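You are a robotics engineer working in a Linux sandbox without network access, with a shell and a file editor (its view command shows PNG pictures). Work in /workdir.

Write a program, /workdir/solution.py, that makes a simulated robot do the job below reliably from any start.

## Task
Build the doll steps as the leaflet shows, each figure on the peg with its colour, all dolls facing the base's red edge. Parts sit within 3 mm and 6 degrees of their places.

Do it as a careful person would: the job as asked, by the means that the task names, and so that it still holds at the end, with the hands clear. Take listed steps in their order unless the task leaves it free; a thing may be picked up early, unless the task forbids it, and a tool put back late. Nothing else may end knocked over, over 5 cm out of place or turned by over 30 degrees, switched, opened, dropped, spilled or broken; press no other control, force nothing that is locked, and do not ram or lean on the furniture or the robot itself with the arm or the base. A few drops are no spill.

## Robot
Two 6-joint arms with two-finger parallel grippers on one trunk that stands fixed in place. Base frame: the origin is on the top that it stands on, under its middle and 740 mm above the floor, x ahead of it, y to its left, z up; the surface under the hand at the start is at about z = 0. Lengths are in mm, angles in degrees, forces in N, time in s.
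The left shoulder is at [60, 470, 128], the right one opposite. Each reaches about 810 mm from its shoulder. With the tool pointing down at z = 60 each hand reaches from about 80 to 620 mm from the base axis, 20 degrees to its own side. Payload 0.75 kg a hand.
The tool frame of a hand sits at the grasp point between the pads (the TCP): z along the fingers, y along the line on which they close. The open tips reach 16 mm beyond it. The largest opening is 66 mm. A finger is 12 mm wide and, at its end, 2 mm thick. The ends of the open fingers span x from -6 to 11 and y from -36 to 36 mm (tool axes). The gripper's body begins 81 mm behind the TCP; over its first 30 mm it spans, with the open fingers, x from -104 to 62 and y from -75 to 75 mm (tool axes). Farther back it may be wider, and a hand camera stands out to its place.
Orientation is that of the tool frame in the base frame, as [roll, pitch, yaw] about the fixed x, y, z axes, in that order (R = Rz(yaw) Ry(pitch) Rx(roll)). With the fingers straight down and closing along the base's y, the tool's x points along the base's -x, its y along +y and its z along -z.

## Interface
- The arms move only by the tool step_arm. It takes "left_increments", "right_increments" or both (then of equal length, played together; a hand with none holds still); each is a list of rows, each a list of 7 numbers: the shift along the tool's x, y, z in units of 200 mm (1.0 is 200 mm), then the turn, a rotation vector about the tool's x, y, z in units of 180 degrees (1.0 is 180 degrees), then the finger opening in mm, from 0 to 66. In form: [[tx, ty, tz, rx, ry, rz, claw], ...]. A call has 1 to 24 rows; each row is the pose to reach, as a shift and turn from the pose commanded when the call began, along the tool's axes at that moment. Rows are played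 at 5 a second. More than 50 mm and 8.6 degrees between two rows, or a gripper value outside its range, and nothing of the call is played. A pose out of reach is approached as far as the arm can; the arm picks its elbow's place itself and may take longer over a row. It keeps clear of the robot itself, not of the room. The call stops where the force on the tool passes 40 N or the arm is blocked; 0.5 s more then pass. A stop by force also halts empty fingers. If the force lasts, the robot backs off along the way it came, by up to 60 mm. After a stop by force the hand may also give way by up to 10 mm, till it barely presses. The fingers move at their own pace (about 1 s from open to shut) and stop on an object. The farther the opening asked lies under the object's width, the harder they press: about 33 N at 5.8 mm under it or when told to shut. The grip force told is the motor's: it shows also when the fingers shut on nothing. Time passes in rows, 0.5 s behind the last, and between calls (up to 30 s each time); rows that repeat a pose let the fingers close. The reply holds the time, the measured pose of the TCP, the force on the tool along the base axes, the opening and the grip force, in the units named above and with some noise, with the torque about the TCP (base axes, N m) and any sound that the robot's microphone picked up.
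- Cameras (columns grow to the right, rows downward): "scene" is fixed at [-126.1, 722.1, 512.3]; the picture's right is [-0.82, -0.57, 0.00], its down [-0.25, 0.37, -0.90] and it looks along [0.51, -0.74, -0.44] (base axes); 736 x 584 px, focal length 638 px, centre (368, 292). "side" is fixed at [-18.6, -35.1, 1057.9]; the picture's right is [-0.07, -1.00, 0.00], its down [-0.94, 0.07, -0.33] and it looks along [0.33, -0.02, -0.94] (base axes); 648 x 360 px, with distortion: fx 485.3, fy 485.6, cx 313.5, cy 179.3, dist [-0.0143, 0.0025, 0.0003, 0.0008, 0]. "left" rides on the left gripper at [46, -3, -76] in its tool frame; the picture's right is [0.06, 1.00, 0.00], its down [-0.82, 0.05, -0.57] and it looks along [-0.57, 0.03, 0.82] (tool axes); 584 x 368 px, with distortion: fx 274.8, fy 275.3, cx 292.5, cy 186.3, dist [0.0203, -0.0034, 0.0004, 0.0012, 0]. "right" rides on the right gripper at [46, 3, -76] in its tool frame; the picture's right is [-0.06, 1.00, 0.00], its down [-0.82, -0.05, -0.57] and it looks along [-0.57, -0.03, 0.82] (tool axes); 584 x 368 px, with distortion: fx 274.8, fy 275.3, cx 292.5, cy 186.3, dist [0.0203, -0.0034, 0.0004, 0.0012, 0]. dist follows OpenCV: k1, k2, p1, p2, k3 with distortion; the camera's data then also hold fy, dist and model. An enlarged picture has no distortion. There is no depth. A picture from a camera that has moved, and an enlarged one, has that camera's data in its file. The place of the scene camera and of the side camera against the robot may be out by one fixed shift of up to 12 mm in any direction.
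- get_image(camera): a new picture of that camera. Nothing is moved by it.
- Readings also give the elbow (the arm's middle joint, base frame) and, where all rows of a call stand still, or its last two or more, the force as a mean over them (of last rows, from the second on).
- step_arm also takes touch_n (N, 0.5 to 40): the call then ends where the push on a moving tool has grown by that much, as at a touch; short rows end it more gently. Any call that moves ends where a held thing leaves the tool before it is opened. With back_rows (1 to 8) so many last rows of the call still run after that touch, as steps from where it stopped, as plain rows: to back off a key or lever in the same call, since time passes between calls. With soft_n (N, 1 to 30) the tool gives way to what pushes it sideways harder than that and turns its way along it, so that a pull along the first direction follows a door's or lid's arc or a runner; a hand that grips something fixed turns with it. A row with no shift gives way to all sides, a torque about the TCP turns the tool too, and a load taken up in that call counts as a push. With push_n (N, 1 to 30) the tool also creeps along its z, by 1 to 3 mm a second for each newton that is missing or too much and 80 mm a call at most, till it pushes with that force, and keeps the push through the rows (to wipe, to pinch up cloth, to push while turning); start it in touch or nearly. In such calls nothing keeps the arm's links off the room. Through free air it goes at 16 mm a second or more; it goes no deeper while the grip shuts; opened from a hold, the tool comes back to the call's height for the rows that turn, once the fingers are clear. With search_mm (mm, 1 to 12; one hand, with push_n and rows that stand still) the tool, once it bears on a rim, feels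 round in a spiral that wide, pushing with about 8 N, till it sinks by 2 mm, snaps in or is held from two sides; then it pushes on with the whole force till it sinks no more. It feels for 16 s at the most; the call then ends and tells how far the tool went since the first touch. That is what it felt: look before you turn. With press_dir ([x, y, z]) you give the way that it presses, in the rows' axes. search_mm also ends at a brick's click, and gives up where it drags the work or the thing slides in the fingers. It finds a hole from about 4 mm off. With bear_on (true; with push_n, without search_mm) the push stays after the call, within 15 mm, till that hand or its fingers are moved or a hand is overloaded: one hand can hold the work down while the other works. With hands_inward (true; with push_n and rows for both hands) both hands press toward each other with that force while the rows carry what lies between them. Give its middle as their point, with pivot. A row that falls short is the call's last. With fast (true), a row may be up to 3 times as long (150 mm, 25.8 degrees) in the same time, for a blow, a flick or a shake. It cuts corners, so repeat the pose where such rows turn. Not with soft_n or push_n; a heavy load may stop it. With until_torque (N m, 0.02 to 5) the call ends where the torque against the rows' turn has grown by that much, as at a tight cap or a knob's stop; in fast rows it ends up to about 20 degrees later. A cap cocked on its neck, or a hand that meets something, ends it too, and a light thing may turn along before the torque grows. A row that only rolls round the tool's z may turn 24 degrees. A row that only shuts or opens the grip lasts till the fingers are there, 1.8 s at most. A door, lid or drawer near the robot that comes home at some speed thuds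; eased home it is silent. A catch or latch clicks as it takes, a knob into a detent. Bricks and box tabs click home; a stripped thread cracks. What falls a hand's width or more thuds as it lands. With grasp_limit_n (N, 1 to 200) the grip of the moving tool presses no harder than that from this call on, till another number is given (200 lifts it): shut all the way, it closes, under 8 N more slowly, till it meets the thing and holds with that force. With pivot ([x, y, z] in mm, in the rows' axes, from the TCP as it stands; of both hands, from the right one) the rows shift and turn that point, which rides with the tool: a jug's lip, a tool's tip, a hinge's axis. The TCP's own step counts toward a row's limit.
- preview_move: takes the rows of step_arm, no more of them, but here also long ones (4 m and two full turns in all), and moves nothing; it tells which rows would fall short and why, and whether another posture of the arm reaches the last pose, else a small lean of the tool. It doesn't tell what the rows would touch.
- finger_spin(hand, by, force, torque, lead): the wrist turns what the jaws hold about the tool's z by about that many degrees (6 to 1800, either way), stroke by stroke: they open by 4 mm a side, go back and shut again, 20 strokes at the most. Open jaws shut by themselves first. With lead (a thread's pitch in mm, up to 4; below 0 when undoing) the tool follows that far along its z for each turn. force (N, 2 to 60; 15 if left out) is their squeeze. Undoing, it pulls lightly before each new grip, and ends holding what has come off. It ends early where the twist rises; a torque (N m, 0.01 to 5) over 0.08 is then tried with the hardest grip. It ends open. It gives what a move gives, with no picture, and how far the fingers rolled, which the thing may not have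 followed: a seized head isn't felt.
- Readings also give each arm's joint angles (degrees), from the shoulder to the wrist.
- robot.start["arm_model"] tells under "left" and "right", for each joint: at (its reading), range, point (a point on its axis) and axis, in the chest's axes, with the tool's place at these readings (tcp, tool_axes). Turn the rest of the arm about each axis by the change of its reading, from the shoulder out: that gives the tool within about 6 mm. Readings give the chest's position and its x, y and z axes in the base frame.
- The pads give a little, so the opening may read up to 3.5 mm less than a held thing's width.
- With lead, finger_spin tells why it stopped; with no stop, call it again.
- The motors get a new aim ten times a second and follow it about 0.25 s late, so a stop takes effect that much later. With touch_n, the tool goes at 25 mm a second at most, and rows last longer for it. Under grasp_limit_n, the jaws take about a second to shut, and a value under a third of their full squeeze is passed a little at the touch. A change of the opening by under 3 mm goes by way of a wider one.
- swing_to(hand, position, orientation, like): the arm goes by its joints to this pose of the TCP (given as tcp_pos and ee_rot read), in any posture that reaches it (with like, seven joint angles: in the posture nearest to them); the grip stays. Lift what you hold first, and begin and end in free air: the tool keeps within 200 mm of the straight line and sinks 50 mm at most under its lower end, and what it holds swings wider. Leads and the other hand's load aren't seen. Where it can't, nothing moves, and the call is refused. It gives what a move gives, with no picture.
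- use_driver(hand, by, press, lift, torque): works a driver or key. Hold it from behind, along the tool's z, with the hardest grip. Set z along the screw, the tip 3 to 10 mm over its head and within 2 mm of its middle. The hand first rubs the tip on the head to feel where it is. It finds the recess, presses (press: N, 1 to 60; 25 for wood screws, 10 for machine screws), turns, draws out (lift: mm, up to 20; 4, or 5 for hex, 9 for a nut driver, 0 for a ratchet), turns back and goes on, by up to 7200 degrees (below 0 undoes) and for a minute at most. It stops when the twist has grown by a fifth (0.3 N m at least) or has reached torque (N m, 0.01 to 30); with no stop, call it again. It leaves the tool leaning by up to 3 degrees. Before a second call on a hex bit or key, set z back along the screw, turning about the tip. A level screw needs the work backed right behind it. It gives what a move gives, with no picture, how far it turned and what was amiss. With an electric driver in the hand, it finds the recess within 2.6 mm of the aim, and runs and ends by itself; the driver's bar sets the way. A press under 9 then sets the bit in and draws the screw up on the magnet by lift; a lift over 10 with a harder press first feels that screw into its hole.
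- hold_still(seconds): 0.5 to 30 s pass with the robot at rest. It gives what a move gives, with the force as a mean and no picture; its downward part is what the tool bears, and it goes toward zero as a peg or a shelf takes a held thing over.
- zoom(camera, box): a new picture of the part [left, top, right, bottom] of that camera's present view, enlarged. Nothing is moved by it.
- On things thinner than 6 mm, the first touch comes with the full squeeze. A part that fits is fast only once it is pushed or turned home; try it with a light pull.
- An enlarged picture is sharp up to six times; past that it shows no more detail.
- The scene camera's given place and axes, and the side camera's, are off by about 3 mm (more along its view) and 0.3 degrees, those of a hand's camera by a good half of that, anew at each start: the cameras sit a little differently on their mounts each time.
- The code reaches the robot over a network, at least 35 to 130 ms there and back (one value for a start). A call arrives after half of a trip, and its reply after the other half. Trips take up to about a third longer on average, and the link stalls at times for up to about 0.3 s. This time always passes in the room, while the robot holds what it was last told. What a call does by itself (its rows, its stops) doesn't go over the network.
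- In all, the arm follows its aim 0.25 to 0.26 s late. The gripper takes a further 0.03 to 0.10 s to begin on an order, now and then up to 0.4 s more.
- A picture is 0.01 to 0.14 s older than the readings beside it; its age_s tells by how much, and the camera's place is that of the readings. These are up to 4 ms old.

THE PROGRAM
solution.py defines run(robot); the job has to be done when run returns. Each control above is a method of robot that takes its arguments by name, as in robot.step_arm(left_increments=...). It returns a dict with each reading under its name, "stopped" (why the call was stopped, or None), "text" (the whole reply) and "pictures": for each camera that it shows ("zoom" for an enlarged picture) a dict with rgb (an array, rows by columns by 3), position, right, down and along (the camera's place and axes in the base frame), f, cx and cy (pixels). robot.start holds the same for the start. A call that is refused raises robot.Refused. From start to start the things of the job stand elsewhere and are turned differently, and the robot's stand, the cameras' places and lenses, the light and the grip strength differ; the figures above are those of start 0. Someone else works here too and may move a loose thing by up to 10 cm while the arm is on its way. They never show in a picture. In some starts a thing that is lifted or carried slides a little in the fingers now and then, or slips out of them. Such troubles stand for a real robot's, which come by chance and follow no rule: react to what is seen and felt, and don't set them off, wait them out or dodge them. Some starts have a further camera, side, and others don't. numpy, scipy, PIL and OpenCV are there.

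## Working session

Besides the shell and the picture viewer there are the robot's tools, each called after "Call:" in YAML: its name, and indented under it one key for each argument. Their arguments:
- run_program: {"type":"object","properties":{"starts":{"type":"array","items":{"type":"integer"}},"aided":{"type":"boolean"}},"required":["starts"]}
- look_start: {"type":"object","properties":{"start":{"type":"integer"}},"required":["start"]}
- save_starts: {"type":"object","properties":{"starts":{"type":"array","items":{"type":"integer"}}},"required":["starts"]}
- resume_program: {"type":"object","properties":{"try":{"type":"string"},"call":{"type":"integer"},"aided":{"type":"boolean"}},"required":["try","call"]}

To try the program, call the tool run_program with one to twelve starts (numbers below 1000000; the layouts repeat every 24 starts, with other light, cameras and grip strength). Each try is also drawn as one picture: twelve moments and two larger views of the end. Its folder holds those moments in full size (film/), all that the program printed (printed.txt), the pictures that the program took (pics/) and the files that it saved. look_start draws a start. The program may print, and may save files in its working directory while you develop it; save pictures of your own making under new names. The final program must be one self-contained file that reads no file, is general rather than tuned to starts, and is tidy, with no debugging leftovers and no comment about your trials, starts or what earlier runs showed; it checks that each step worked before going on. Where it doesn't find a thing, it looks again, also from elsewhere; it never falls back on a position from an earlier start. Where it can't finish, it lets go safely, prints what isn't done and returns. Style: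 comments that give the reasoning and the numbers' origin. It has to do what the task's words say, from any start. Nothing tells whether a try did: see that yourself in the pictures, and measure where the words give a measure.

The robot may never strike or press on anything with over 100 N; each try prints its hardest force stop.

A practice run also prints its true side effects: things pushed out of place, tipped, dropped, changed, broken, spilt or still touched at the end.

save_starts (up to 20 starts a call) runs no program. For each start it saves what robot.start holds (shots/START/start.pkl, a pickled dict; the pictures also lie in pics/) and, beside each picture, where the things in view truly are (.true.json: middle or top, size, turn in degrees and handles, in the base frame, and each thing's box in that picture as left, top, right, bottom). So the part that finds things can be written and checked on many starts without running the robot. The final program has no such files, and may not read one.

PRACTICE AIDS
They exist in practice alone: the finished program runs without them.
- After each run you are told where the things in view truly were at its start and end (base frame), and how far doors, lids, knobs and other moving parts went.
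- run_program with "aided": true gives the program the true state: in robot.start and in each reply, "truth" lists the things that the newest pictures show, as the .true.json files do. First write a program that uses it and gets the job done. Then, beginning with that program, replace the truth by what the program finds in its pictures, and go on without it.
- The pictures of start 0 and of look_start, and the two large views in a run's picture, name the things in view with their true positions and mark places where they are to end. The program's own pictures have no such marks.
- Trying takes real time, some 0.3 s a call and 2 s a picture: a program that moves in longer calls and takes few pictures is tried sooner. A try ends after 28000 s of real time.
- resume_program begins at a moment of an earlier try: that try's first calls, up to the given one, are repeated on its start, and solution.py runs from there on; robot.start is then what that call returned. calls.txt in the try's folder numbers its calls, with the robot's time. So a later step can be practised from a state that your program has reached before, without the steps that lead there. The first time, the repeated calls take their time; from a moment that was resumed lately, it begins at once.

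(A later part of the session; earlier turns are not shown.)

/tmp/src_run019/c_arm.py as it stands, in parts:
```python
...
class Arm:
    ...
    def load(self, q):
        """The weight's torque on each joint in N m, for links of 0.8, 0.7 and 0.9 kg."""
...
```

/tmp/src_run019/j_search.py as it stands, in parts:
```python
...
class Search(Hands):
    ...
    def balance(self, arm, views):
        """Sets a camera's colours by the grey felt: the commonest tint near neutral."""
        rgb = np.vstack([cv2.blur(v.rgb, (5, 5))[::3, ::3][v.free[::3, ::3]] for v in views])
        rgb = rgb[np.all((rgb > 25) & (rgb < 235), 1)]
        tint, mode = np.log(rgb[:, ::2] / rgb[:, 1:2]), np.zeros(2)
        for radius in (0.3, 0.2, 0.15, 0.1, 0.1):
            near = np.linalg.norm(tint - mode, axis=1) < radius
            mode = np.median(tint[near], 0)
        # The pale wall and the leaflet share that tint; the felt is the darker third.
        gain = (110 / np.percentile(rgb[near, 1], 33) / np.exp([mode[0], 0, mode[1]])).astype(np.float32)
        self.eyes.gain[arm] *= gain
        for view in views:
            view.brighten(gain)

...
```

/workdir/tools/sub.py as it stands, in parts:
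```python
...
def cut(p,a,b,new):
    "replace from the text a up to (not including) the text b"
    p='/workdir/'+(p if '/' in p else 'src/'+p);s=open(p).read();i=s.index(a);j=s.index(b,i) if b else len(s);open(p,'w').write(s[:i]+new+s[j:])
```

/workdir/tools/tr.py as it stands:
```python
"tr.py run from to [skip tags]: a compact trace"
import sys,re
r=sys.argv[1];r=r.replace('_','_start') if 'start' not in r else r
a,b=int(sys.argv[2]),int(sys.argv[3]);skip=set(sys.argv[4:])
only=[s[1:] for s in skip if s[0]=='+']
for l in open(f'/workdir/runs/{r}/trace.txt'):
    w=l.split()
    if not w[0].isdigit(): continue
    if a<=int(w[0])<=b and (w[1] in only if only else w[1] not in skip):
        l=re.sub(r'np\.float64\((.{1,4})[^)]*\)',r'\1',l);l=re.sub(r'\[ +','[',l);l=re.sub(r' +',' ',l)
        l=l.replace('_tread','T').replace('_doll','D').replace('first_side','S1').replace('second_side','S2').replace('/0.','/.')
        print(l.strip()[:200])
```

View /workdir/view/a.png

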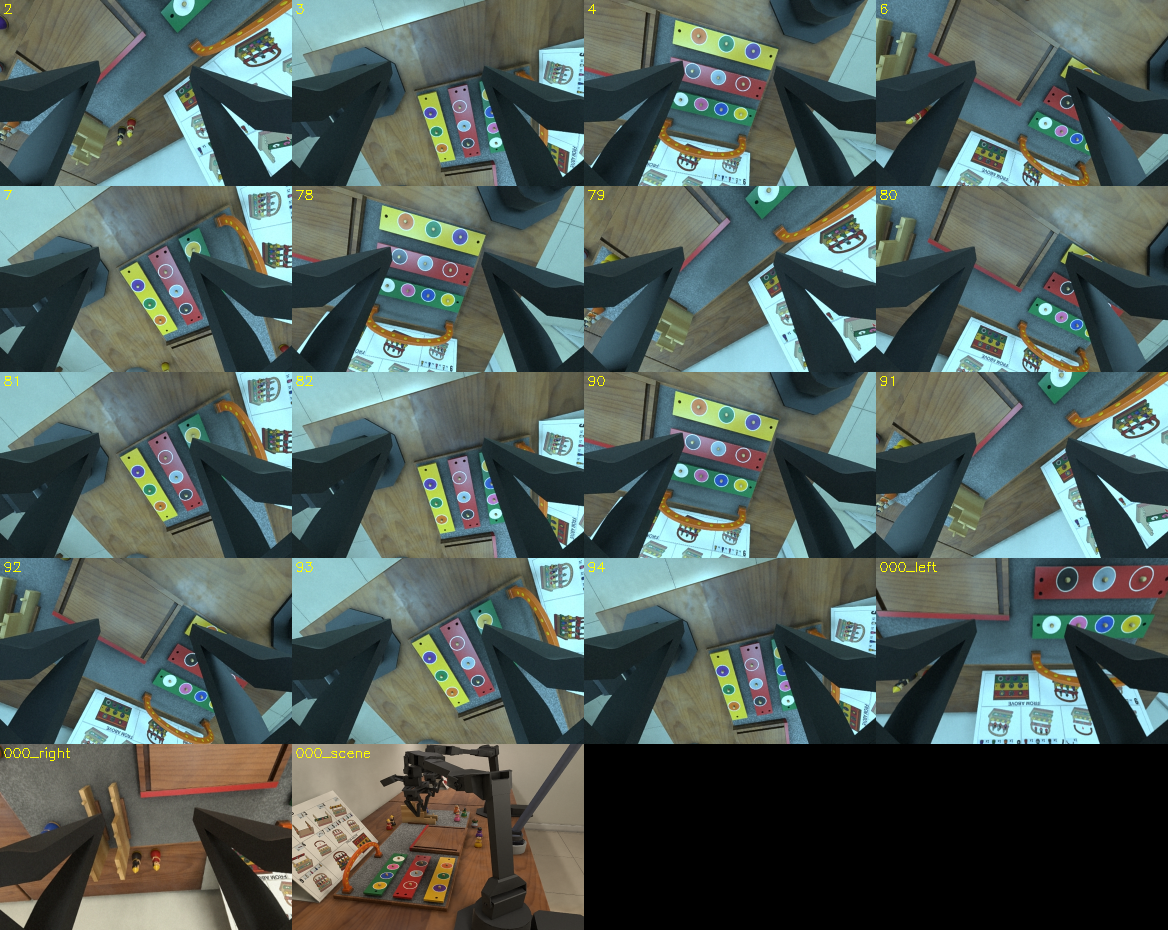

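```bash
cd /workdir/tools; python3 - <<'E'
from sub import *
cut('j_search.py','''        """Sets a camera's colours by''','''        # The pale wall and the leaflet share''','''        """Sets a camera's colours by the grey felt. Whatever the camera's cast, the common tints in view
        are those of grey things and of wood, and grey is the colder."""
        rgb = np.vstack([cv2.blur(v.rgb, (5, 5))[::3, ::3][v.free[::3, ::3]] for v in views])
        rgb = rgb[np.all((rgb > 25) & (rgb < 235), 1)]
        tint = np.log(rgb[:, ::2] / rgb[:, 1:2])
        some = self.rng.choice(tint, 2000)
        crowd = np.sum(cdist(some, some) < 0.05, 1)
        mode = min(some[crowd > crowd.max() / 4], key=lambda t: t[0] - t[1])
        for _ in range(4):
            near = np.linalg.norm(tint - mode, axis=1) < 0.1
            mode = np.median(tint[near], 0)
''')
E
cat > wb3.py <<'E'
from util import *
D=pickle.load(open('/tmp/wb.pkl','rb'));rng=np.random.default_rng(0)
def bal(rgb):
    rgb = rgb[np.all((rgb > 25) & (rgb < 235), 1)]
    tint = np.log(rgb[:, ::2] / rgb[:, 1:2])
    some = rng.choice(tint, 2000)
    crowd = np.sum(cdist(some, some) < 0.05, 1)
    mode = min(some[crowd > crowd.max() / 4], key=lambda t: t[0] - t[1])
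    for _ in range(4):
        near = np.linalg.norm(tint - mode, axis=1) < 0.1
        mode = np.median(tint[near], 0)
    return (110 / np.percentile(rgb[near, 1], 33) / np.exp([mode[0], 0, mode[1]]))
for k,(rgb,g) in D.items():
    a=bal(rgb);w=[]
    for c in ((.65,1,1.2),(1.4,1,.7),(.75,1,.75),(1.3,1,1.3),(.6,.6,.6),(1.5,1.5,1.5)):
        b=bal(np.minimum(rgb*c,255))*c/a;w.append(np.abs(np.log(b/b[1])).max());w.append(np.log(b[1]))
    print(k,a,a/g,np.array(w))
E
python3 wb3.py | cut -c1-150; cat p2.sh sv.py ts6.py
```

```text
14l [1.   1.07 1.21] [1. 1. 1.] [ 0.    0.    0.01  0.16  0.   -0.02  0.01  0.15  0.   -0.06  0.01  0.17]
14r [1.08 1.14 1.27] [1. 1. 1.] [ 0.   -0.    0.    0.    0.   -0.01  0.    0.01  0.   -0.02  0.    0.01]
22l [1.03 1.05 1.07] [1.03 1.05 1.07] [ 0.    0.03  0.01  0.11  0.   -0.01  0.01  0.11  0.   -0.04  0.01  0.13]
22r [1.36 1.52 1.67] [1.36 1.52 1.67] [ 0.   -0.01  0.01  0.03  0.   -0.05  0.01  0.08  0.01 -0.11  0.01  0.1 ]
46l [1.18 1.17 1.22] [1.18 1.17 1.22] [ 0.    0.02  0.    0.12  0.   -0.01  0.    0.08  0.   -0.05  0.    0.15]
46r [1.29 1.32 1.39] [1.29 1.32 1.39] [ 0.   -0.01  0.    0.02  0.   -0.03  0.    0.04  0.   -0.09  0.    0.08]
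0l [0.94 1.02 1.13] [1. 1. 1.] [ 0.   -0.01  0.01  0.09  0.   -0.03  0.01  0.07  0.   -0.08  0.    0.11]
0r [0.79 0.84 0.94] [1. 1. 1.] [ 0.   -0.    0.    0.03  0.   -0.01  0.    0.02  0.   -0.01  0.    0.08]
18l [1.04 1.08 1.17] [1. 1. 1.] [ 0.    0.01  0.    0.09  0.   -0.07  0.    0.08  0.   -0.16  0.    0.12]
18r [0.95 0.98 1.06] [1. 1. 1.] [ 0.   -0.    0.    0.01  0.   -0.01  0.    0.01  0.   -0.02  0.    0.02]
5l [1.16 1.16 1.28] [1. 1. 1.] [ 0.    0.01  0.01  0.08  0.   -0.01  0.    0.06  0.   -0.02  0.01  0.09]
5r [1.15 1.18 1.32] [1. 1. 1.] [ 0.   -0.    0.    0.    0.   -0.01  0.    0.01  0.   -0.02  0.    0.01]
1l [1.02 1.08 1.24] [1. 1. 1.] [ 0.   -0.01  0.    0.06  0.   -0.02  0.    0.05  0.   -0.06  0.    0.15]
1r [1.29 1.34 1.46] [1. 1. 1.] [ 0.   -0.    0.   -0.    0.   -0.01  0.    0.    0.   -0.02  0.    0.01]
10l [0.91 0.92 1.01] [1. 1. 1.] [ 0.   -0.    0.    0.09  0.   -0.03  0.    0.07  0.   -0.17  0.    0.11]
10r [0.92 0.95 1.04] [1. 1. 1.] [ 0.    0.    0.    0.02  0.   -0.    0.    0.02  0.   -0.02  0.    0.03]
12l [1.1  1.13 1.26] [1. 1. 1.] [ 0.    0.02  0.    0.11  0.   -0.01  0.    0.08  0.   -0.05  0.    0.14]
12r [1.01 1.04 1.17] [1. 1. 1.] [ 0.   -0.    0.   -0.    0.   -0.01  0.    0.01  0.   -0.02  0.    0.01]
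13l [0.97 1.04 1.13] [1. 1. 1.] [ 0.    0.01  0.    0.13  0.   -0.02  0.    0.07  0.   -0.06  0.    0.16]
13r [1.12 1.17 1.28] [1. 1. 1.] [ 0.   -0.    0.    0.01  0.   -0.01  0.    0.01  0.   -0.01  0.    0.02]
17l [1.3  1.34 1.5 ] [1. 1. 1.] [ 0.   -0.    0.    0.14  0.   -0.    0.    0.11  0.   -0.02  0.01  0.21]
17r [1.27 1.34 1.5 ] [1. 1. 1.] [ 0.   -0.01  0.   -0.01  0.   -0.01  0.    0.01  0.   -0.03  0.    0.02]
21l [1.24 1.19 1.23] [1. 1. 1.] [ 0.    0.02  0.    0.04  0.   -0.    0.    0.04  0.   -0.03  0.    0.05]
21r [1.23 1.24 1.31] [1. 1. 1.] [ 0.   -0.01  0.    0.    0.   -0.01  0.    0.02  0.   -0.03  0.    0.02]
3l [0.95 1.04 1.19] [1. 1. 1.] [ 0.   -0.    0.01  0.21  0.   -0.03  0.01  0.17  0.   -0.03  0.01  0.24]
3r [1.04 1.11 1.23] [1. 1. 1.] [ 0.   -0.    0.    0.    0.   -0.01  0.    0.02  0.   -0.03  0.    0.03]
8l [1.05 1.09 1.17] [1. 1. 1.] [ 0.    0.03  0.    0.11  0.   -0.02  0.    0.09  0.   -0.04  0.    0.12]
8r [1.08 1.1  1.18] [1. 1. 1.] [ 0.   -0.    0.    0.01  0.   -0.01  0.    0.02  0.   -0.03  0.    0.03]
48l [1.09 1.14 1.2 ] [1. 1. 1.] [ 0.    0.01  0.    0.1   0.   -0.02  0.    0.06  0.   -0.04  0.01  0.14]
48r [1.05 1.11 1.16] [1. 1. 1.] [ 0.   -0.    0.    0.    0.   -0.    0.    0.01  0.   -0.01  0.    0.01]
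49l [0.93 0.97 1.07] [1. 1. 1.] [ 0.    0.01  0.02  0.17  0.   -0.01  0.01  0.16  0.01 -0.09  0.02  0.19]
49r [1.01 1.06 1.18] [1. 1. 1.] [ 0.    0.    0.    0.01  0.   -0.01  0.    0.02  0.   -0.01  0.    0.02]
52l [0.96 1.   1.13] [1. 1. 1.] [ 0.    0.01  0.    0.1   0.   -0.01  0.    0.09  0.   -0.06  0.    0.11]
52r [0.94 1.   1.15] [1. 1. 1.] [ 0.   -0.    0.    0.01  0.   -0.01  0.    0.02  0.   -0.02  0.    0.03]
53l [1.21 1.23 1.25] [1. 1. 1.] [ 0.    0.02  0.    0.06  0.   -0.01  0.    0.06  0.   -0.02  0.    0.08]
53r [1.11 1.16 1.21] [1. 1. 1.] [ 0.   -0.    0.    0.    0.   -0.01  0.    0.01  0.   -0.01  0.    0.01]
54l [1.76 1.21 1.07] [1.57 1.09 0.81] [ 0.    0.01  0.   -0.01  0.   -0.03  0.    0.05  0.   -0.07  0.    0.06]
54r [1.18 1.18 1.28] [1. 1. 1.] [ 0.   -0.01  0.    0.    0.   -0.01  0.    0.01  0.   -0.02  0.    0.02]
57l [1.17 1.13 1.17] [1. 1. 1.] [ 0.    0.02  0.01  0.08  0.   -0.01  0.    0.07  0.   -0.02  0.01  0.1 ]
57r [1.13 1.16 1.23] [1. 1. 1.] [ 0.   -0.    0.   -0.    0.   -0.01  0.    0.01  0.   -0.03  0.    0.01]
58l [0.97 1.04 1.15] [1. 1. 1.] [ 0.    0.02  0.    0.15  0.   -0.03  0.    0.11  0.   -0.06  0.    0.18]
58r [0.96 1.04 1.15] [1. 1. 1.] [ 0.   -0.    0.    0.01  0.   -0.01  0.    0.01  0.   -0.02  0.    0.02]
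64l [0.94 1.01 1.14] [1. 1. 1.] [ 0.   -0.    0.01  0.13  0.   -0.02  0.01  0.12  0.   -0.04  0.01  0.16]
64r [0.95 1.01 1.12] [1. 1. 1.] [ 0.   -0.    0.    0.    0.   -0.01  0.    0.01  0.   -0.02  0.    0.02]
66l [1.03 1.02 1.08] [1. 1. 1.] [ 0.    0.01  0.01  0.16  0.   -0.    0.01  0.15  0.   -0.06  0.01  0.2 ]
66r [1.28 1.29 1.37] [1. 1. 1.] [ 0.   -0.01  0.   -0.    0.   -0.01  0.    0.01  0.   -0.02  0.    0.02]
71l [1.26 1.28 1.39] [1. 1. 1.] [ 0.   -0.01  0.    0.04  0.   -0.01  0.    0.03  0.   -0.01  0.    0.07]
71r [1.02 1.04 1.16] [1. 1. 1.] [ 0.   -0.    0.   -0.    0.   -0.01  0.    0.    0.   -0.03  0.    0.01]
#!/bin/bash
# run a script on the recorded starts, two at a time
cd /workdir/tools; export OMP_NUM_THREADS=1; (python3 $1 24 26 29 31 > /tmp/a.txt 2>&1 &  python3 $1 32 37 38 45 > /tmp/b.txt 2>&1; wait); cat /tmp/a.txt /tmp/b.txt
"caches the survey of the recorded starts, up to the search for the figures"
from ts import *
for n in map(int,sys.argv[1:]):
    log=pickle.load(open(f'/workdir/runs/011_start{n}/log.pkl','rb'))
    W=Search(Fake(pickle.load(open(f'/workdir/runs/011_start{n}/start.pkl','rb'))))
    V=[W.still(getview(W.eyes,s)) for s in log[:12]]
    W.overview=lambda **k:V;W.find=lambda parts,*a:None if parts[0].figure else Search.find(W,parts,*a)
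    W.take_stock();del W.overview,W.find
    tray,B=true_bodies(n);M=W.tray.T@inv(tray.T);truth={}
    for k,b in B.items():
        t=getattr(b,'truth',None)
        if t: truth['pot' if 'pot' in k else k]=(apply(M,t['centre']),t['tilt'])
    for v in V: v.rgb=v.rgb.astype('float16')
    pickle.dump((W,V,truth,None),open(f'/tmp/sv{n}.pkl','wb'))
from ts import *
for n in map(int,sys.argv[1:]):
    W,V,truth,_=pickle.load(open(f'/tmp/sv{n}.pkl','rb'))
    for v in V: v.rgb=v.rgb.astype('float32');v.gain=W.eyes.gain[v.arm]
    L=[];j_search.TRACE=lambda *a:L.append(a);t=time.time()
    for k,p in W.figures.items(): p.shape=shape_of(p.name)
    W.find(list(W.figures.values()),V);S={a[1]:a for a in L if a[0]=='found'};o=[]
    for p in W.figures.values():
        a=S[p.name];e=np.linalg.norm(a[2]-truth[p.name][0]);tl=truth[p.name][1]
        o.append('%s %.1f/%.1f e%.0f%s%s'%(p.name[:3],a[4],a[4]/(a[5]+1e-9),e,' t%.0f/%.0f'%(a[3],tl) if tl or a[3]>1 else '',' <<<<<' if e>10 else ''))
    print(n,'%.0fs'%(time.time()-t),' | '.join(o))
```

```bash
cd /workdir; for s in 48 49 52 53 54 57 58 64 66 71; do echo == $s $(grep -c BLOCKED runs/019_start$s/trace.txt) blocked, $(grep -c widened runs/019_start$s/trace.txt) widened; python3 tools/tr.py 019_$s 0 5000 +TROUBLE +SHORT +short| cut -c1-125; done
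```

```text
== 48 0 blocked, 5 widened
354 short (5.26, 2.18)
360 short (5.39, 1.69)
1059 TROUBLE pot the pot is not where it was
1092 TROUBLE pot the pot is not where it was
1121 TROUBLE pot the pot is not where it was
== 49 1 blocked, 1 widened
453 SHORT right [-0.18 1.84 -0.11 0.06 0.41 2.58] [78.96 29.24 85.87 -18.55 47.23 59.61] time: 211.2 | left_tcp_pos: [267.2, 
460 SHORT right [0.03 1.4 0.03 -0.15 -0.01 2.54] [75.09 19.19 102.88 -3.34 32.37 22.47] time: 213.5 | left_tcp_pos: [267.2, 4
467 SHORT right [-0.52 0.06 0.53 -0.02 0.57 2.53] [72.89 19.02 103.15 6.49 31.83 5.54] time: 215.5 | left_tcp_pos: [267.2, 43
469 short (6.85, 2.46)
473 SHORT right [-0.65 0.08 -0.16 -0.04 0.49 2.95] [72.09 18.99 103.5 10.39 31.19 0.41] time: 217.1 | left_tcp_pos: [267.2, 4
474 short (6.63, 2.62)
479 SHORT right [-1.21 0.14 -0.27 -0.13 0.1 3.43] [71.65 18.99 103.51 12.72 31.37 -3.7 ] time: 218.7 | left_tcp_pos: [267.2, 
484 SHORT right [-0.74 0.1 -0.28 -0.26 0.1 3.23] [72.12 18.95 103.5 12.6 31.38 -3.9 ] time: 219.9 | left_tcp_pos: [267.2, 432
1101 SHORT right [-0.84 -1.42 -1. -1.11 2.28 0.37] [-27.07 -11.7 150.14 26.02 60.45 -143.32] time: 524.6 | left_tcp_pos: [343
1103 SHORT right [-1.19 -1.8 -1.08 -1.23 2.67 -0.08] [-27.07 -11.65 150.21 26.05 60.35 -143.38] time: 525.6 | left_tcp_pos: [
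1104 SHORT right [-1.58 -2.14 -1.45 -1.61 2.68 -0.03] [-27.08 -11.67 150.23 26.05 60.35 -143.39] time: 526.4 | left_tcp_pos: 
1105 SHORT right [-1.79 -2.12 -1.62 -1.83 2.65 -0.02] [-27.05 -11.66 150.25 26.07 60.32 -143.39] time: 527.2 | left_tcp_pos: 
1106 SHORT right [-1.8 -2.14 -1.6 -1.84 2.65 -0.03] [-27.07 -11.68 150.26 26.06 60.32 -143.39] time: 527.9 | left_tcp_pos: [3
1106 SHORT right [-1.73 -2.16 -1.58 -1.9 2.69 0.07] [-26.99 -11.69 150.28 26. 60.36 -143.3 ] time: 528.7 | left_tcp_pos: [343
1107 SHORT right [-1.6 -2.18 -1.55 -1.84 2.51 0.41] [-26.86 -11.72 150.31 26.06 60.18 -142.86] time: 529.5 | left_tcp_pos: [3
1108 SHORT right [-1.58 -2.21 -1.52 -1.83 2.51 -0.02] [-26.85 -11.74 150.34 26.06 60.18 -142.85] time: 530.3 | left_tcp_pos: 
1110 SHORT right [-1.65 -2.14 -1.49 -1.77 2.51 -0.14] [-26.92 -11.67 150.37 26.13 60.19 -142.99] time: 531.8 | left_tcp_pos: 
1305 TROUBLE pot the pot is not where it was
1338 TROUBLE pot the pot is not where it was
1373 TROUBLE pot the pot is not where it was
1413 SHORT right [-2.26 -1.64 -0.92 -2.12 3.24 -0.2 ] [31.57 -44.38 151.86 37.29 35.7 -48.96] time: 694.3 | left_tcp_pos: [20
== 52 4 blocked, 1 widened
634 SHORT right [-0.17 0.13 1.14 -0.37 0.1 2.57] [63.07 23.91 96.99 -32.65 45.92 65.84] time: 320.6 | left_tcp_pos: [270.3, 4
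656 short (4.17, 1.30)
729 SHORT right [-0.08 2.6 -0.46 0.13 0.47 -0.05] [77.62 42.43 53.2 -13.81 64.63 20.17] time: 364.4 | left_tcp_pos: [201.1, 2
974 TROUBLE second side the second side does not go in
1089 SHORT right [0.14 2.58 -0.55 -0.4 1. 0.39] [53.16 35.61 65.4 -3.56 58.22 -6.9 ] time: 542.1 | left_tcp_pos: [336.2, 7.1,
1456 SHORT right [-0.82 -1.1 -0.23 -0.48 1.24 0.09] [-1.12 -16.99 148.23 17.16 65.88 -136.64] time: 731.7 | left_tcp_pos: [33
3362 TROUBLE blue doll the blue doll is not where it was
== 53 4 blocked, 2 widened
212 SHORT right [0.02 2.62 0.52 -0.16 0.15 -0.04] [32.2 48.96 44.68 20.97 74.05 -63.16] time: 87.0 | left_tcp_pos: [266.8, 43
301 SHORT left [-0.16 2.11 -0.11 -0.1 0.08 2.62] [-47.19 30.13 85.34 -9.47 41.47 26.8 ] time: 123.6 | left_tcp_pos: [419.1, 5
328 SHORT left [0.11 1.48 0.15 -0.24 -0.68 3.05] [-63.16 15.34 109.94 33.89 43.85 -76.9 ] time: 129.7 | left_tcp_pos: [324.3,
344 SHORT left [0.52 -0.1 1.05 0.87 -0.32 2.84] [-75.47 22.56 98.25 30.03 69.36 -121.19] time: 133.7 | left_tcp_pos: [252.2, 
355 SHORT left [0.13 -0.06 1.22 0.26 -0.61 2.78] [-78.56 30.26 84.73 22.54 82.19 -138.38] time: 135.8 | left_tcp_pos: [218.0,
360 SHORT left [0.08 -1.36 3.69 1.63 -2.43 6.48] [-78.75 31.68 82.21 21.53 84.32 -139.69] time: 137.2 | left_tcp_pos: [214.6,
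361 TROUBLE base the left arm fell short of its aim
369 SHORT left [-0.14 1.15 0.23 -0.55 0.19 -2.57] [-78.86 31.8 82.03 21.1 84.56 -142.23] time: 140.7 | left_tcp_pos: [212.4, 
372 SHORT left [2.11 0.29 10.74 0.57 -10.33 -1.52] [-78.83 31.76 82.05 21.02 84.51 -142.29] time: 141.5 | left_tcp_pos: [212.
439 SHORT right [-0.12 1.88 0.16 0.05 -0.09 2.83] [77.29 29.94 86.16 -12.37 38.89 27.91] time: 166.4 | left_tcp_pos: [261.3, 
441 short (8.37, 4.19)
447 SHORT right [-0.28 1.85 0.17 0.12 0.06 3.06] [76.37 29.63 86.63 -7.95 38. 19. ] time: 168.4 | left_tcp_pos: [261.1, 438.2
449 short (6.10, 2.85)
484 SHORT right [-0.01 0.16 1.12 0.14 -0.37 -2.86] [77.64 30.05 85.9 -12.25 39.23 22.47] time: 184.9 | left_tcp_pos: [260.3, 
486 short (8.98, 4.17)
493 short (1.25, 1.23)
579 SHORT right [-0. 2.54 -0.44 -0. 0.55 0. ] [76.12 30.95 74.41 -9.43 53.3 21.08] time: 228.4 | left_tcp_pos: [177.2, 116.4,
2090 TROUBLE yellow doll the yellow doll is not where it was
== 54 0 blocked, 4 widened
378 TROUBLE yellow doll the yellow doll is not where it was
496 SHORT right [-0.03 2.88 -0.81 0.14 0.64 -0.07] [44.94 52.71 39.43 -25.29 83.12 77.23] time: 237.9 | left_tcp_pos: [266.9,
604 TROUBLE base the base is not to be seen
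690 TROUBLE base the base is not to be seen
== 57 1 blocked, 2 widened
375 short (4.24, 1.45)
1228 SHORT right [0.15 2.68 -0.78 0.17 1.02 -0.06] [71.87 33.82 48.58 -12.49 73.29 21.66] time: 584.9 | left_tcp_pos: [226.3,
== 58 2 blocked, 3 widened
624 short (5.54, 1.20)
629 short (2.73, 0.82)
636 SHORT right [0.81 1.92 0.38 0.59 -1.08 -2.45] [78.8 34.26 77.15 -12.69 46.52 25.65] time: 305.1 | left_tcp_pos: [267.3, 4
640 SHORT right [-0.36 1.81 0.48 0.77 -0.47 -3.34] [79.76 26.74 80.38 -11.47 50.92 22.11] time: 307.1 | left_tcp_pos: [267.3,
643 SHORT right [-1.25 2.21 -0.92 2.02 -0.48 -5.12] [70.5 5.08 97.67 -13.95 50.9 28.02] time: 309.0 | left_tcp_pos: [267.3, 4
689 TROUBLE first side the first side does not show as it should
942 SHORT right [-8.85 -15.95 28.57 -21.54 -6.24 57.13] [41.37 14.69 96.18 -14.7 52.83 42.39] time: 451.2 | left_tcp_pos: [16
944 TROUBLE second side the right arm stopped in row 3 (right hand): the held thing left the tool; the commanded pose is now 
1058 TROUBLE second side the second side does not show as it should
1219 SHORT left [-0.07 3.16 -0.95 0.3 0.91 -0.44] [-47.59 53.49 32.59 -19.19 87.91 73.45] time: 600.9 | left_tcp_pos: [413.5,
1220 SHORT left [-0.03 3.1 -1.39 0.27 1.21 -0.63] [-47.59 52.86 32.72 -19.12 87.82 73.37] time: 601.7 | left_tcp_pos: [413.9,
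1225 SHORT left [-0.04 2.81 -1.07 0.18 0.95 -0.64] [-47.64 53.17 32.38 -19.09 88.05 73.88] time: 603.7 | left_tcp_pos: [413.6
1226 SHORT left [-0.04 2.6 -0.49 0.25 0.59 -0.3 ] [-47.65 52.61 33.59 -19.04 87.27 73.61] time: 604.5 | left_tcp_pos: [413.3,
1228 SHORT left [-0.02 2.54 0.21 0.27 0.5 -0.06] [-47.64 52.58 33.35 -18.99 87.34 74.09] time: 606.0 | left_tcp_pos: [413.8, 
1231 SHORT left [-0.07 3.08 -1.09 0.17 0.74 -0.26] [-47.76 53.42 32.33 -18.88 87.84 73.74] time: 608.4 | left_tcp_pos: [413.6
1237 SHORT left [0.01 3.15 -0.91 0.17 0.57 -0.33] [-47.66 54.32 30.89 -18.9 88.84 73.46] time: 611.2 | left_tcp_pos: [414.4, 
1238 SHORT left [0.15 2.83 -0.61 0.19 0.11 0.04] [-47.65 53.86 30.94 -18.91 88.88 73.53] time: 612.0 | left_tcp_pos: [414.5, 
1242 SHORT left [0.22 2.51 -0.42 0.21 0.49 -0.09] [-47.69 54.12 30.49 -18.83 89.51 73.25] time: 614.3 | left_tcp_pos: [413.6,
1695 TROUBLE pot the pot is not where it was
1983 SHORT right [-0.2 -1.06 -0.91 1.86 1.49 -2.31] [33.33 -26.73 157.26 -50.89 42.07 -84.21] time: 982.3 | left_tcp_pos: [22
1985 SHORT right [3.12 -9.29 -1.15 14.04 6.38 -15.09] [31.21 -25.02 157.28 -52.84 39.92 -83.07] time: 983.4 | left_tcp_pos: [
1986 TROUBLE orange doll the right arm fell short of its aim
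2028 SHORT right [-0.51 -0.55 -0.46 1.21 0.46 -1.4 ] [34.03 -25.29 157.07 -51.4 42.37 -81.26] time: 1019.2 | left_tcp_pos: [1
2030 SHORT right [3.71 -7.83 -1.27 13.06 6.16 -12.04] [31.8 -23.54 157.2 -53.84 39.72 -80.15] time: 1020.3 | left_tcp_pos: [1
2031 TROUBLE orange doll the right arm fell short of its aim
2080 SHORT right [5.24 -10.01 -1.2 15.67 7.98 -15.04] [33.21 -25.76 157.23 -50.96 41.39 -83.47] time: 1057.7 | left_tcp_pos: 
2081 TROUBLE orange doll the right arm fell short of its aim
== 64 0 blocked, 0 widened
281 SHORT right [-0.01 2.74 -0.86 -0.29 0.66 0.48] [69.61 51.03 42.8 23.24 95.17 -111.17] time: 123.2 | left_tcp_pos: [266.5,
283 SHORT right [0.08 2.61 -0.63 -0.39 0.49 0.51] [70.57 50.61 47.46 23.21 90.86 -111.96] time: 124.6 | left_tcp_pos: [266.5,
286 SHORT right [0.27 2.63 -0.48 -0.09 0.12 0.1 ] [70.5 50.56 47.46 23.28 90.99 -111.84] time: 125.6 | left_tcp_pos: [266.5, 
471 short (9.87, 5.03)
479 short (1.47, 0.88)
744 SHORT left [0.13 2.6 0.45 -0.28 0.27 0.31] [-72.01 37.86 61.43 18.83 67.43 -45.91] time: 340.7 | left_tcp_pos: [294.1, -5
1120 SHORT right [-0.25 2.86 -0.89 0.07 0.72 0.03] [52.61 31.86 51.95 2.66 72.84 -6.65] time: 528.0 | left_tcp_pos: [335.3, 6
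1121 SHORT right [-0.02 2.81 -0.29 0.02 0.9 0.02] [52.61 31.67 51.18 2.67 73.61 -6.61] time: 528.9 | left_tcp_pos: [335.4, 61
1967 SHORT right [0.01 2.63 -0.68 -0.01 0.42 0.07] [10.49 40.88 58.45 14.41 86.37 -111.67] time: 992.5 | left_tcp_pos: [282.3
== 66 0 blocked, 1 widened
447 SHORT right [0.05 0.18 1.12 -0.38 -0.17 2.57] [44.49 27.47 86.64 1.98 56.34 3.43] time: 196.7 | left_tcp_pos: [266.9, 431
468 short (7.28, 0.21)
477 short (5.30, 0.81)
792 SHORT left [-0.11 2.59 -0.43 -0.28 0.77 0.48] [-70.54 42.42 53.06 17.19 73.53 -43.87] time: 349.5 | left_tcp_pos: [307.9,
1148 SHORT right [-0.17 2.56 -0.78 -0.06 0.88 0.17] [51.74 32.94 48.62 2.72 74.25 -9.64] time: 519.1 | left_tcp_pos: [360.8, 
2022 TROUBLE yellow doll the yellow doll is not where it was
== 71 0 blocked, 2 widened
429 SHORT right [0.15 -0.78 3.1 0.31 -1.01 0.31] [49.92 48.07 36.66 -24.63 89.95 83.81] time: 202.7 | left_tcp_pos: [268.3, 4
431 SHORT right [0.28 -1.06 3.71 0.02 -1.11 0.65] [49.82 54. 31.35 -24.64 89.48 84.07] time: 203.9 | left_tcp_pos: [268.3, 43
432 TROUBLE purple doll the right arm fell short of its aim
467 SHORT right [0.21 2.79 0.14 0.14 0.23 -0.02] [47.48 56.22 37.63 -24.51 81.62 85.29] time: 224.6 | left_tcp_pos: [268.3, 4
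475 SHORT right [-0.02 -0.25 2.89 0.19 -1.48 0.84] [47.44 55.03 33.39 -24.3 85.81 83.36] time: 230.7 | left_tcp_pos: [268.3, 
557 SHORT right [0.08 1.73 -0.02 0.2 0.26 2.72] [63.78 18.2 102.02 -10.29 60.7 117.19] time: 273.6 | left_tcp_pos: [268.3, 43
567 SHORT right [-0.07 0.31 0.76 0.21 0.4 2.59] [57.46 18.68 101.27 -11.15 56.08 90.67] time: 275.7 | left_tcp_pos: [268.3, 4
575 SHORT right [-0.13 0.39 0.66 0.06 0.5 2.62] [52.22 22.4 95.27 -9.12 53.89 64.2 ] time: 277.9 | left_tcp_pos: [268.3, 433.
605 SHORT right [-0.24 2.93 -1.79 -0.17 1.08 2.26] [47.85 51.03 44.26 5.93 72.06 -11.46] time: 285.9 | left_tcp_pos: [268.3, 
607 short (7.92, 2.69)
614 short (2.05, 0.12)
1208 SHORT right [0.05 2.54 -0.78 -0.24 0.93 0.22] [54.72 28.96 55.9 2.35 67.43 -4.07] time: 584.8 | left_tcp_pos: [326.7, 71
1212 SHORT right [-0.09 2.52 -0.54 -0.08 0.61 -0.08] [54.63 29.36 55.64 2.44 67.81 -4.72] time: 587.2 | left_tcp_pos: [327.3,
```

```bash
cd /workdir; python3 tools/tr.py 019_48 1025 1160 SHORT settle line | cut -c1-150; echo; python3 tools/tr.py 019_49 1085 1135 SHORT | cut -c1-150;  echo; python3 tools/tr.py 019_49 1290 1420 SHORT settle line | cut -c1-150
```

```text
1032 fit #113 lr 0.90 tray:231/.90 S2:28/.93 greenT:23/.78 redT:579/.96 arch:218/.82 blackD:90/.96
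1035 fit #114 r 0.88 tray:104/.91 S2:19/.63 redT:582/.96 arch:121/.59 blackD:134/.83
1035 facing black doll -1.51 5.95 0.43
1035 check black doll [-0.35 -0.25 0.2 0. -0. -0.74] 1.50
1035 face right 120 [45, 230, 0.91]
1041 fit #115 r 0.91 tray:62/.97 base:53/1.00
1042 face right -165 [45, 230, 0.91]
1049 fit #116 r 0.30 tray:10/.60
1049 found pot [146.99 -227.64 17.97] 85.81 0.78 0.70
1050 face right 120 [30, 140, 1.0]
1056 fit #117 r 0.58 tray:50/.94 pot:80/.42
1056 fit #118 r 0.58 tray:50/.90 pot:84/.45
1056 fit #119 r 0.64 tray:49/.94 pot:81/.54
1058 fit #120 r 0.36 pot:190/.38
1059 fit #121 r 0.34 pot:189/.35
1059 fit #122 r 0.37 pot:191/.39
1059 TROUBLE pot the pot is not where it was
1064 face right 105 [30, 140, 1.0]
1068 fit #123 r 0.72 tray:65/.78 S1:37/.78 greenT:30/.70 yellowT:7/1.00 redT:6/1.00 base:35/.83 pot:77/.62
1070 widened 0.46 0.59
1070 fit #124 r 0.59 tray:101/.89 pot:177/.45
1070 fit #125 r 0.60 tray:101/.91 pot:178/.46
1070 fit #126 r 0.60 tray:101/.92 pot:178/.44
1071 face right 135 [45, 230, 0.91]
1077 fit #127 r 0.82 tray:51/.73 greenT:8/1.00 base:61/1.00
1078 face right -135 [30, 230, 0.83]
1084 fit #128 r 0.69 tray:84/.77
1084 found pot [143.49 -224.53 18.7 ] 83.25 0.92 0.70
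1085 face right 135 [30, 140, 0.87]
1091 fit #129 r 0.47 tray:77/.86 pot:84/.17
1092 fit #130 r 0.58 tray:76/.93 pot:88/.34
1092 fit #131 r 0.51 tray:76/.92 pot:84/.20
1092 TROUBLE pot the pot is not where it was
1096 face right 135 [30, 140, 0.87]
1099 fit #132 r 0.52 tray:75/.93 pot:85/.22
1100 fit #133 r 0.60 tray:74/.95 pot:87/.37
1100 fit #134 r 0.53 tray:74/.93 pot:85/.24
1101 face right 120 [45, 230, 0.91]
1106 fit #135 r 0.84 tray:47/.81 greenT:9/.89 base:60/1.00
1107 face right -165 [45, 230, 0.91]
1113 fit #136 r 0.70 tray:57/.82
1114 found pot [144.42 -229.43 19.76] 79.28 0.92 0.72
1114 face right 105 [45, 180, 1.0]
1120 fit #137 r 0.68 tray:64/.95 S1:25/.80 greenT:26/.62 redT:6/1.00 arch:8/.88 base:51/.98 pot:61/.15
1121 fit #138 r 0.71 tray:63/.95 S1:25/.80 greenT:26/.65 redT:6/1.00 arch:8/.88 base:52/.98 pot:62/.26
1121 fit #139 r 0.67 tray:63/.95 S1:25/.80 greenT:26/.65 redT:6/1.00 arch:8/.88 base:51/.96 pot:61/.13
1121 TROUBLE pot the pot is not where it was
1126 face right 105 [45, 180, 1.0]
1129 fit #140 r 0.68 tray:69/.91 S1:25/.84 greenT:29/.59 redT:6/1.00 arch:16/.56 base:50/.98 pot:54/.19
1130 fit #141 r 0.69 tray:69/.91 S1:25/.84 greenT:29/.59 redT:6/1.00 arch:16/.56 base:50/.98 pot:63/.29
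1130 fit #142 r 0.66 tray:69/.91 S1:25/.84 greenT:29/.59 redT:6/1.00 arch:16/.56 base:50/.98 pot:61/.13
1131 face right 120 [45, 230, 0.91]
1136 fit #143 r 0.90 tray:47/.96 base:60/1.00
1137 face right -165 [45, 230, 0.91]
1143 fit #144 r 0.74 tray:59/.86
1144 found pot [143.94 -225.97 17.61] 87.04 0.86 0.72
1144 face right 105 [45, 180, 1.0]
1149 fit #145 r 0.72 tray:63/.97 S1:27/.78 greenT:27/.56 redT:6/1.00 arch:9/.89 base:52/.98 pot:61/.33
1150 fit #146 r 0.74 tray:63/.98 S1:27/.78 greenT:27/.56 arch:9/.89 base:52/.98 pot:64/.42
1150 fit #147 r 0.76 tray:62/.98 S1:28/.79 greenT:27/.56 arch:9/.89 base:52/.98 pot:64/.52
1152 fit #148 r 0.59 tray:95/.94 pot:163/.42
1153 fit #149 r 0.57 tray:94/.93 pot:183/.43
1153 fit #150 r 0.60 tray:94/.95 pot:185/.46
1154 face right 120 [30, 230, 0.83]
1158 fit #151 r 0.91 tray:66/1.00 greenT:8/.75 base:51/1.00
1158 face right -135 [0, 230, 0.83]

1085 line right [0.11 0.08 0.37] [0.01 -0.03 0.01 -0.04 -0.07 0.23] [1.4 2.8 -1.3]
1088 fit #128 lr 0.83 tray:193/.83 S2:13/.77 greenT:14/.93 redT:537/.98 arch:265/.54 blackD:85/.88
1090 fit #129 r 0.88 tray:103/.80 S2:25/.68 redT:635/.98 arch:111/.60 blackD:126/.83
1090 facing black doll -2.34 6.09 0.55
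1090 check black doll [0.08 -0.35 -0. -0. -0. 0.09] 1.50
1090 check pot [141.74 -500.18 -144.98 0.19 0.05 163.87] 0.00
1090 take pot right [0. 0. 23. -113.44 113.44 25.15] 0.00
1099 fit #130 r 0.82 tray:146/.85 S1:25/.92 greenT:49/.69 yellowT:19/.95 redT:26/.96 base:35/1.00 pot:64/.73
1100 line right [0.35 0.16 -0.11] [0.28 -0.12 0.03 -0.1 -0.21 0.02] [-0.2 -0.9 2.7]
1100 settle 0 [0.53 0.06] -0.10
1101 line right [1.33 -3.55 7.79] [-0.68 -1.39 -1. -0.89 2.16 0.23] [1. -1.5 2.1]
1102 fit #131 r 0.83 tray:57/.89 S1:16/1.00 greenT:33/.94 base:27/.93 pot:92/.78
1102 settle 0 [-0.93 -2. ] 6.10
1103 settle 1 [-1.07 -1.92] 5.70
1104 settle 2 [-1.2 -1.91] 5.70
1105 settle 3 [-1.18 -1.82] 5.60
1106 settle 4 [-1.31 -1.8 ] 5.60
1106 settle 5 [-1.63 -1.62] 5.60
1107 settle 6 [-1.26 -1.38] 5.40
1108 settle 7 [-1.4 -1.27] 5.40
1109 settle 8 [-1.5 -1.27] 5.30
1110 settle 9 [-1.51 -1.21] 5.20
1111 at grasp [0.21 1.85 -4.35 -0.84 0.55 -0.09]
1114 width 32.40
1118 line right [4.14 -8.65 11.08] [-1.44 -1.31 -1.95 -1.04 2.19 -0.16] [-0.1 0.9 -2.8]
1119 fit #132 r 0.80 tray:110/.95 S1:17/1.00 S2:9/.33 greenT:24/.67 yellowT:6/1.00 base:28/.89 pot:77/.70

1304 fit #142 lr 0.80 tray:263/.71 S1:17/.76 S2:19/.79 greenT:62/.66 yellowT:170/.95 redT:588/.97 arch:262/.70 base:10/.90 pot:96/.11
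1305 fit #143 lr 0.81 tray:266/.73 S1:16/.81 S2:19/.79 greenT:62/.74 yellowT:168/.96 redT:594/.97 arch:262/.71 base:10/.80 pot:96/.14
1305 fit #144 lr 0.80 tray:267/.72 S1:16/.81 S2:18/.83 greenT:63/.75 yellowT:170/.95 redT:586/.97 arch:265/.71 base:10/.80 pot:93/.09
1305 TROUBLE pot the pot is not where it was
1311 face right 60 [30, 180, 1.0]
1313 fit #145 r 0.83 tray:144/.89 S2:6/.83 redT:388/.98 arch:191/.75 pot:50/.04
1314 fit #146 r 0.84 tray:145/.90 redT:384/.97 arch:191/.75 pot:49/.08
1314 fit #147 r 0.83 tray:143/.90 redT:386/.97 arch:191/.75 pot:49/.04
1315 face right 60 [30, 230, 0.91]
1318 fit #148 r 0.86 tray:152/.89 S1:9/.89 S2:15/.87 redT:345/.92 arch:170/.81 base:12/.17
1318 face right 120 [45, 230, 0.91]
1323 fit #149 r 0.87 tray:115/.83 S1:15/.67 greenT:14/.86 yellowT:62/.94 redT:141/.99 arch:182/.85
1323 found pot [480.86 73.67 48. ] 0.00 0.09 0.04
1324 face left -75 [45, 350, 1.0]
1332 fit #150 l 0.75 tray:104/.81 S2:24/.71 greenT:27/.44 yellowT:19/.53 redT:94/.82 arch:123/.82 base:18/.83
1333 found pot [239.87 -55.04 103.09] 0.00 0.43 0.32
1333 face right 135 [15, 140, 1.0]
1338 fit #151 r 0.88 tray:25/1.00 S1:21/.90 greenT:250/.95 yellowT:295/.98 redT:9/1.00 base:30/.77 pot:50/.12
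1338 fit #152 r 0.87 tray:26/1.00 S1:21/.86 greenT:240/.95 yellowT:293/.98 redT:10/.90 base:29/.72 pot:53/.11
1338 fit #153 r 0.87 tray:27/1.00 S1:21/.90 greenT:234/.95 yellowT:294/.98 redT:9/.89 base:30/.70 pot:51/.06
1338 TROUBLE pot the pot is not where it was
1342 face right 135 [15, 140, 1.0]
1345 fit #154 r 0.87 tray:27/1.00 S1:21/.86 greenT:251/.92 yellowT:294/.97 redT:11/1.00 base:27/.67 pot:49/.14
1345 fit #155 r 0.86 tray:27/1.00 S1:21/.86 greenT:254/.93 yellowT:294/.97 redT:11/1.00 base:29/.69 pot:49/.08
1345 fit #156 r 0.86 tray:27/1.00 S1:22/.86 greenT:242/.93 yellowT:294/.97 redT:11/1.00 base:28/.71 pot:49/.06
1346 face right 120 [45, 230, 0.66]
1352 fit #157 r 0.92 tray:44/.75 S1:30/.93 greenT:289/.95 yellowT:232/.96 redT:22/1.00 arch:58/.86 base:80/.94
1352 face right 60 [30, 230, 0.66]
1359 fit #158 r 0.91 tray:107/.71 S1:37/.86 S2:12/.92 greenT:344/.92 yellowT:115/.92 redT:95/.93 arch:91/.97 base:228/.98
1360 found pot [227.21 -139.77 34.48] 104.00 0.02 0.01
1360 face left -60 [30, 230, 0.5]
1366 fit #159 l 0.91 tray:166/.75 greenT:290/.95 yellowT:225/.98 redT:174/.95
1368 found pot [270.72 -182.03 38.93] 74.37 0.45 0.39
1368 face right 60 [15, 140, 1.0]
1373 fit #160 r 0.82 tray:171/.79 S2:56/.88 greenT:195/.98 yellowT:133/.89 redT:41/.95 base:156/.99 pot:76/.05
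1373 fit #161 r 0.84 tray:171/.78 S2:58/.86 greenT:196/.98 yellowT:136/.89 redT:40/.97 base:156/.98 pot:69/.17
1373 fit #162 r 0.83 tray:171/.80 S2:57/.89 greenT:195/.98 yellowT:136/.89 redT:40/.97 base:156/.99 pot:75/.08
1373 TROUBLE pot the pot is not where it was
1378 face right 60 [15, 140, 1.0]
1381 fit #163 r 0.82 tray:174/.79 S2:57/.86 greenT:191/.98 yellowT:133/.86 redT:42/.95 base:154/.99 pot:76/.11
1381 fit #164 r 0.83 tray:174/.77 S2:56/.86 greenT:191/.98 yellowT:135/.87 redT:42/.95 base:154/.99 pot:68/.12
1382 fit #165 r 0.82 tray:174/.78 S2:57/.86 greenT:191/.98 yellowT:135/.87 redT:42/.95 base:154/.99 pot:76/.09
1382 face right 60 [30, 230, 0.91]
1386 fit #166 r 0.87 tray:265/.85 S2:33/.85 greenT:110/.96 yellowT:76/.87 redT:87/.89 arch:84/.80 base:135/.96
1387 face right -180 [30, 230, 0.91]
1394 fit #167 r 0.84 tray:146/.84 greenT:301/.86 yellowT:26/.92 base:55/.84
1395 found pot [278.5 -187.15 34.48] 104.00 0.34 0.37
1395 face right -180 [45, 180, 1.0]
1399 fit #168 r 0.75 tray:142/.54 greenT:186/.87 base:83/.87 pot:54/.81
1401 fit #169 r 0.57 tray:194/.41 pot:208/.74
1402 face right 135 [45, 230, 0.91]
1409 fit #170 r 0.89 tray:70/.70 S1:18/.83 S2:32/.94 greenT:158/.95 yellowT:49/.98 base:195/.94
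1409 face right 60 [45, 230, 0.91]
1415 fit #171 r 0.88 tray:267/.91 S2:35/.86 greenT:81/.93 yellowT:104/.64 redT:58/.93 arch:47/.89 base:164/.98
1415 found pot [278.42 -183.96 34.48] 104.00 0.41 0.41
1416 face right 120 [15, 140, 1.0]
```

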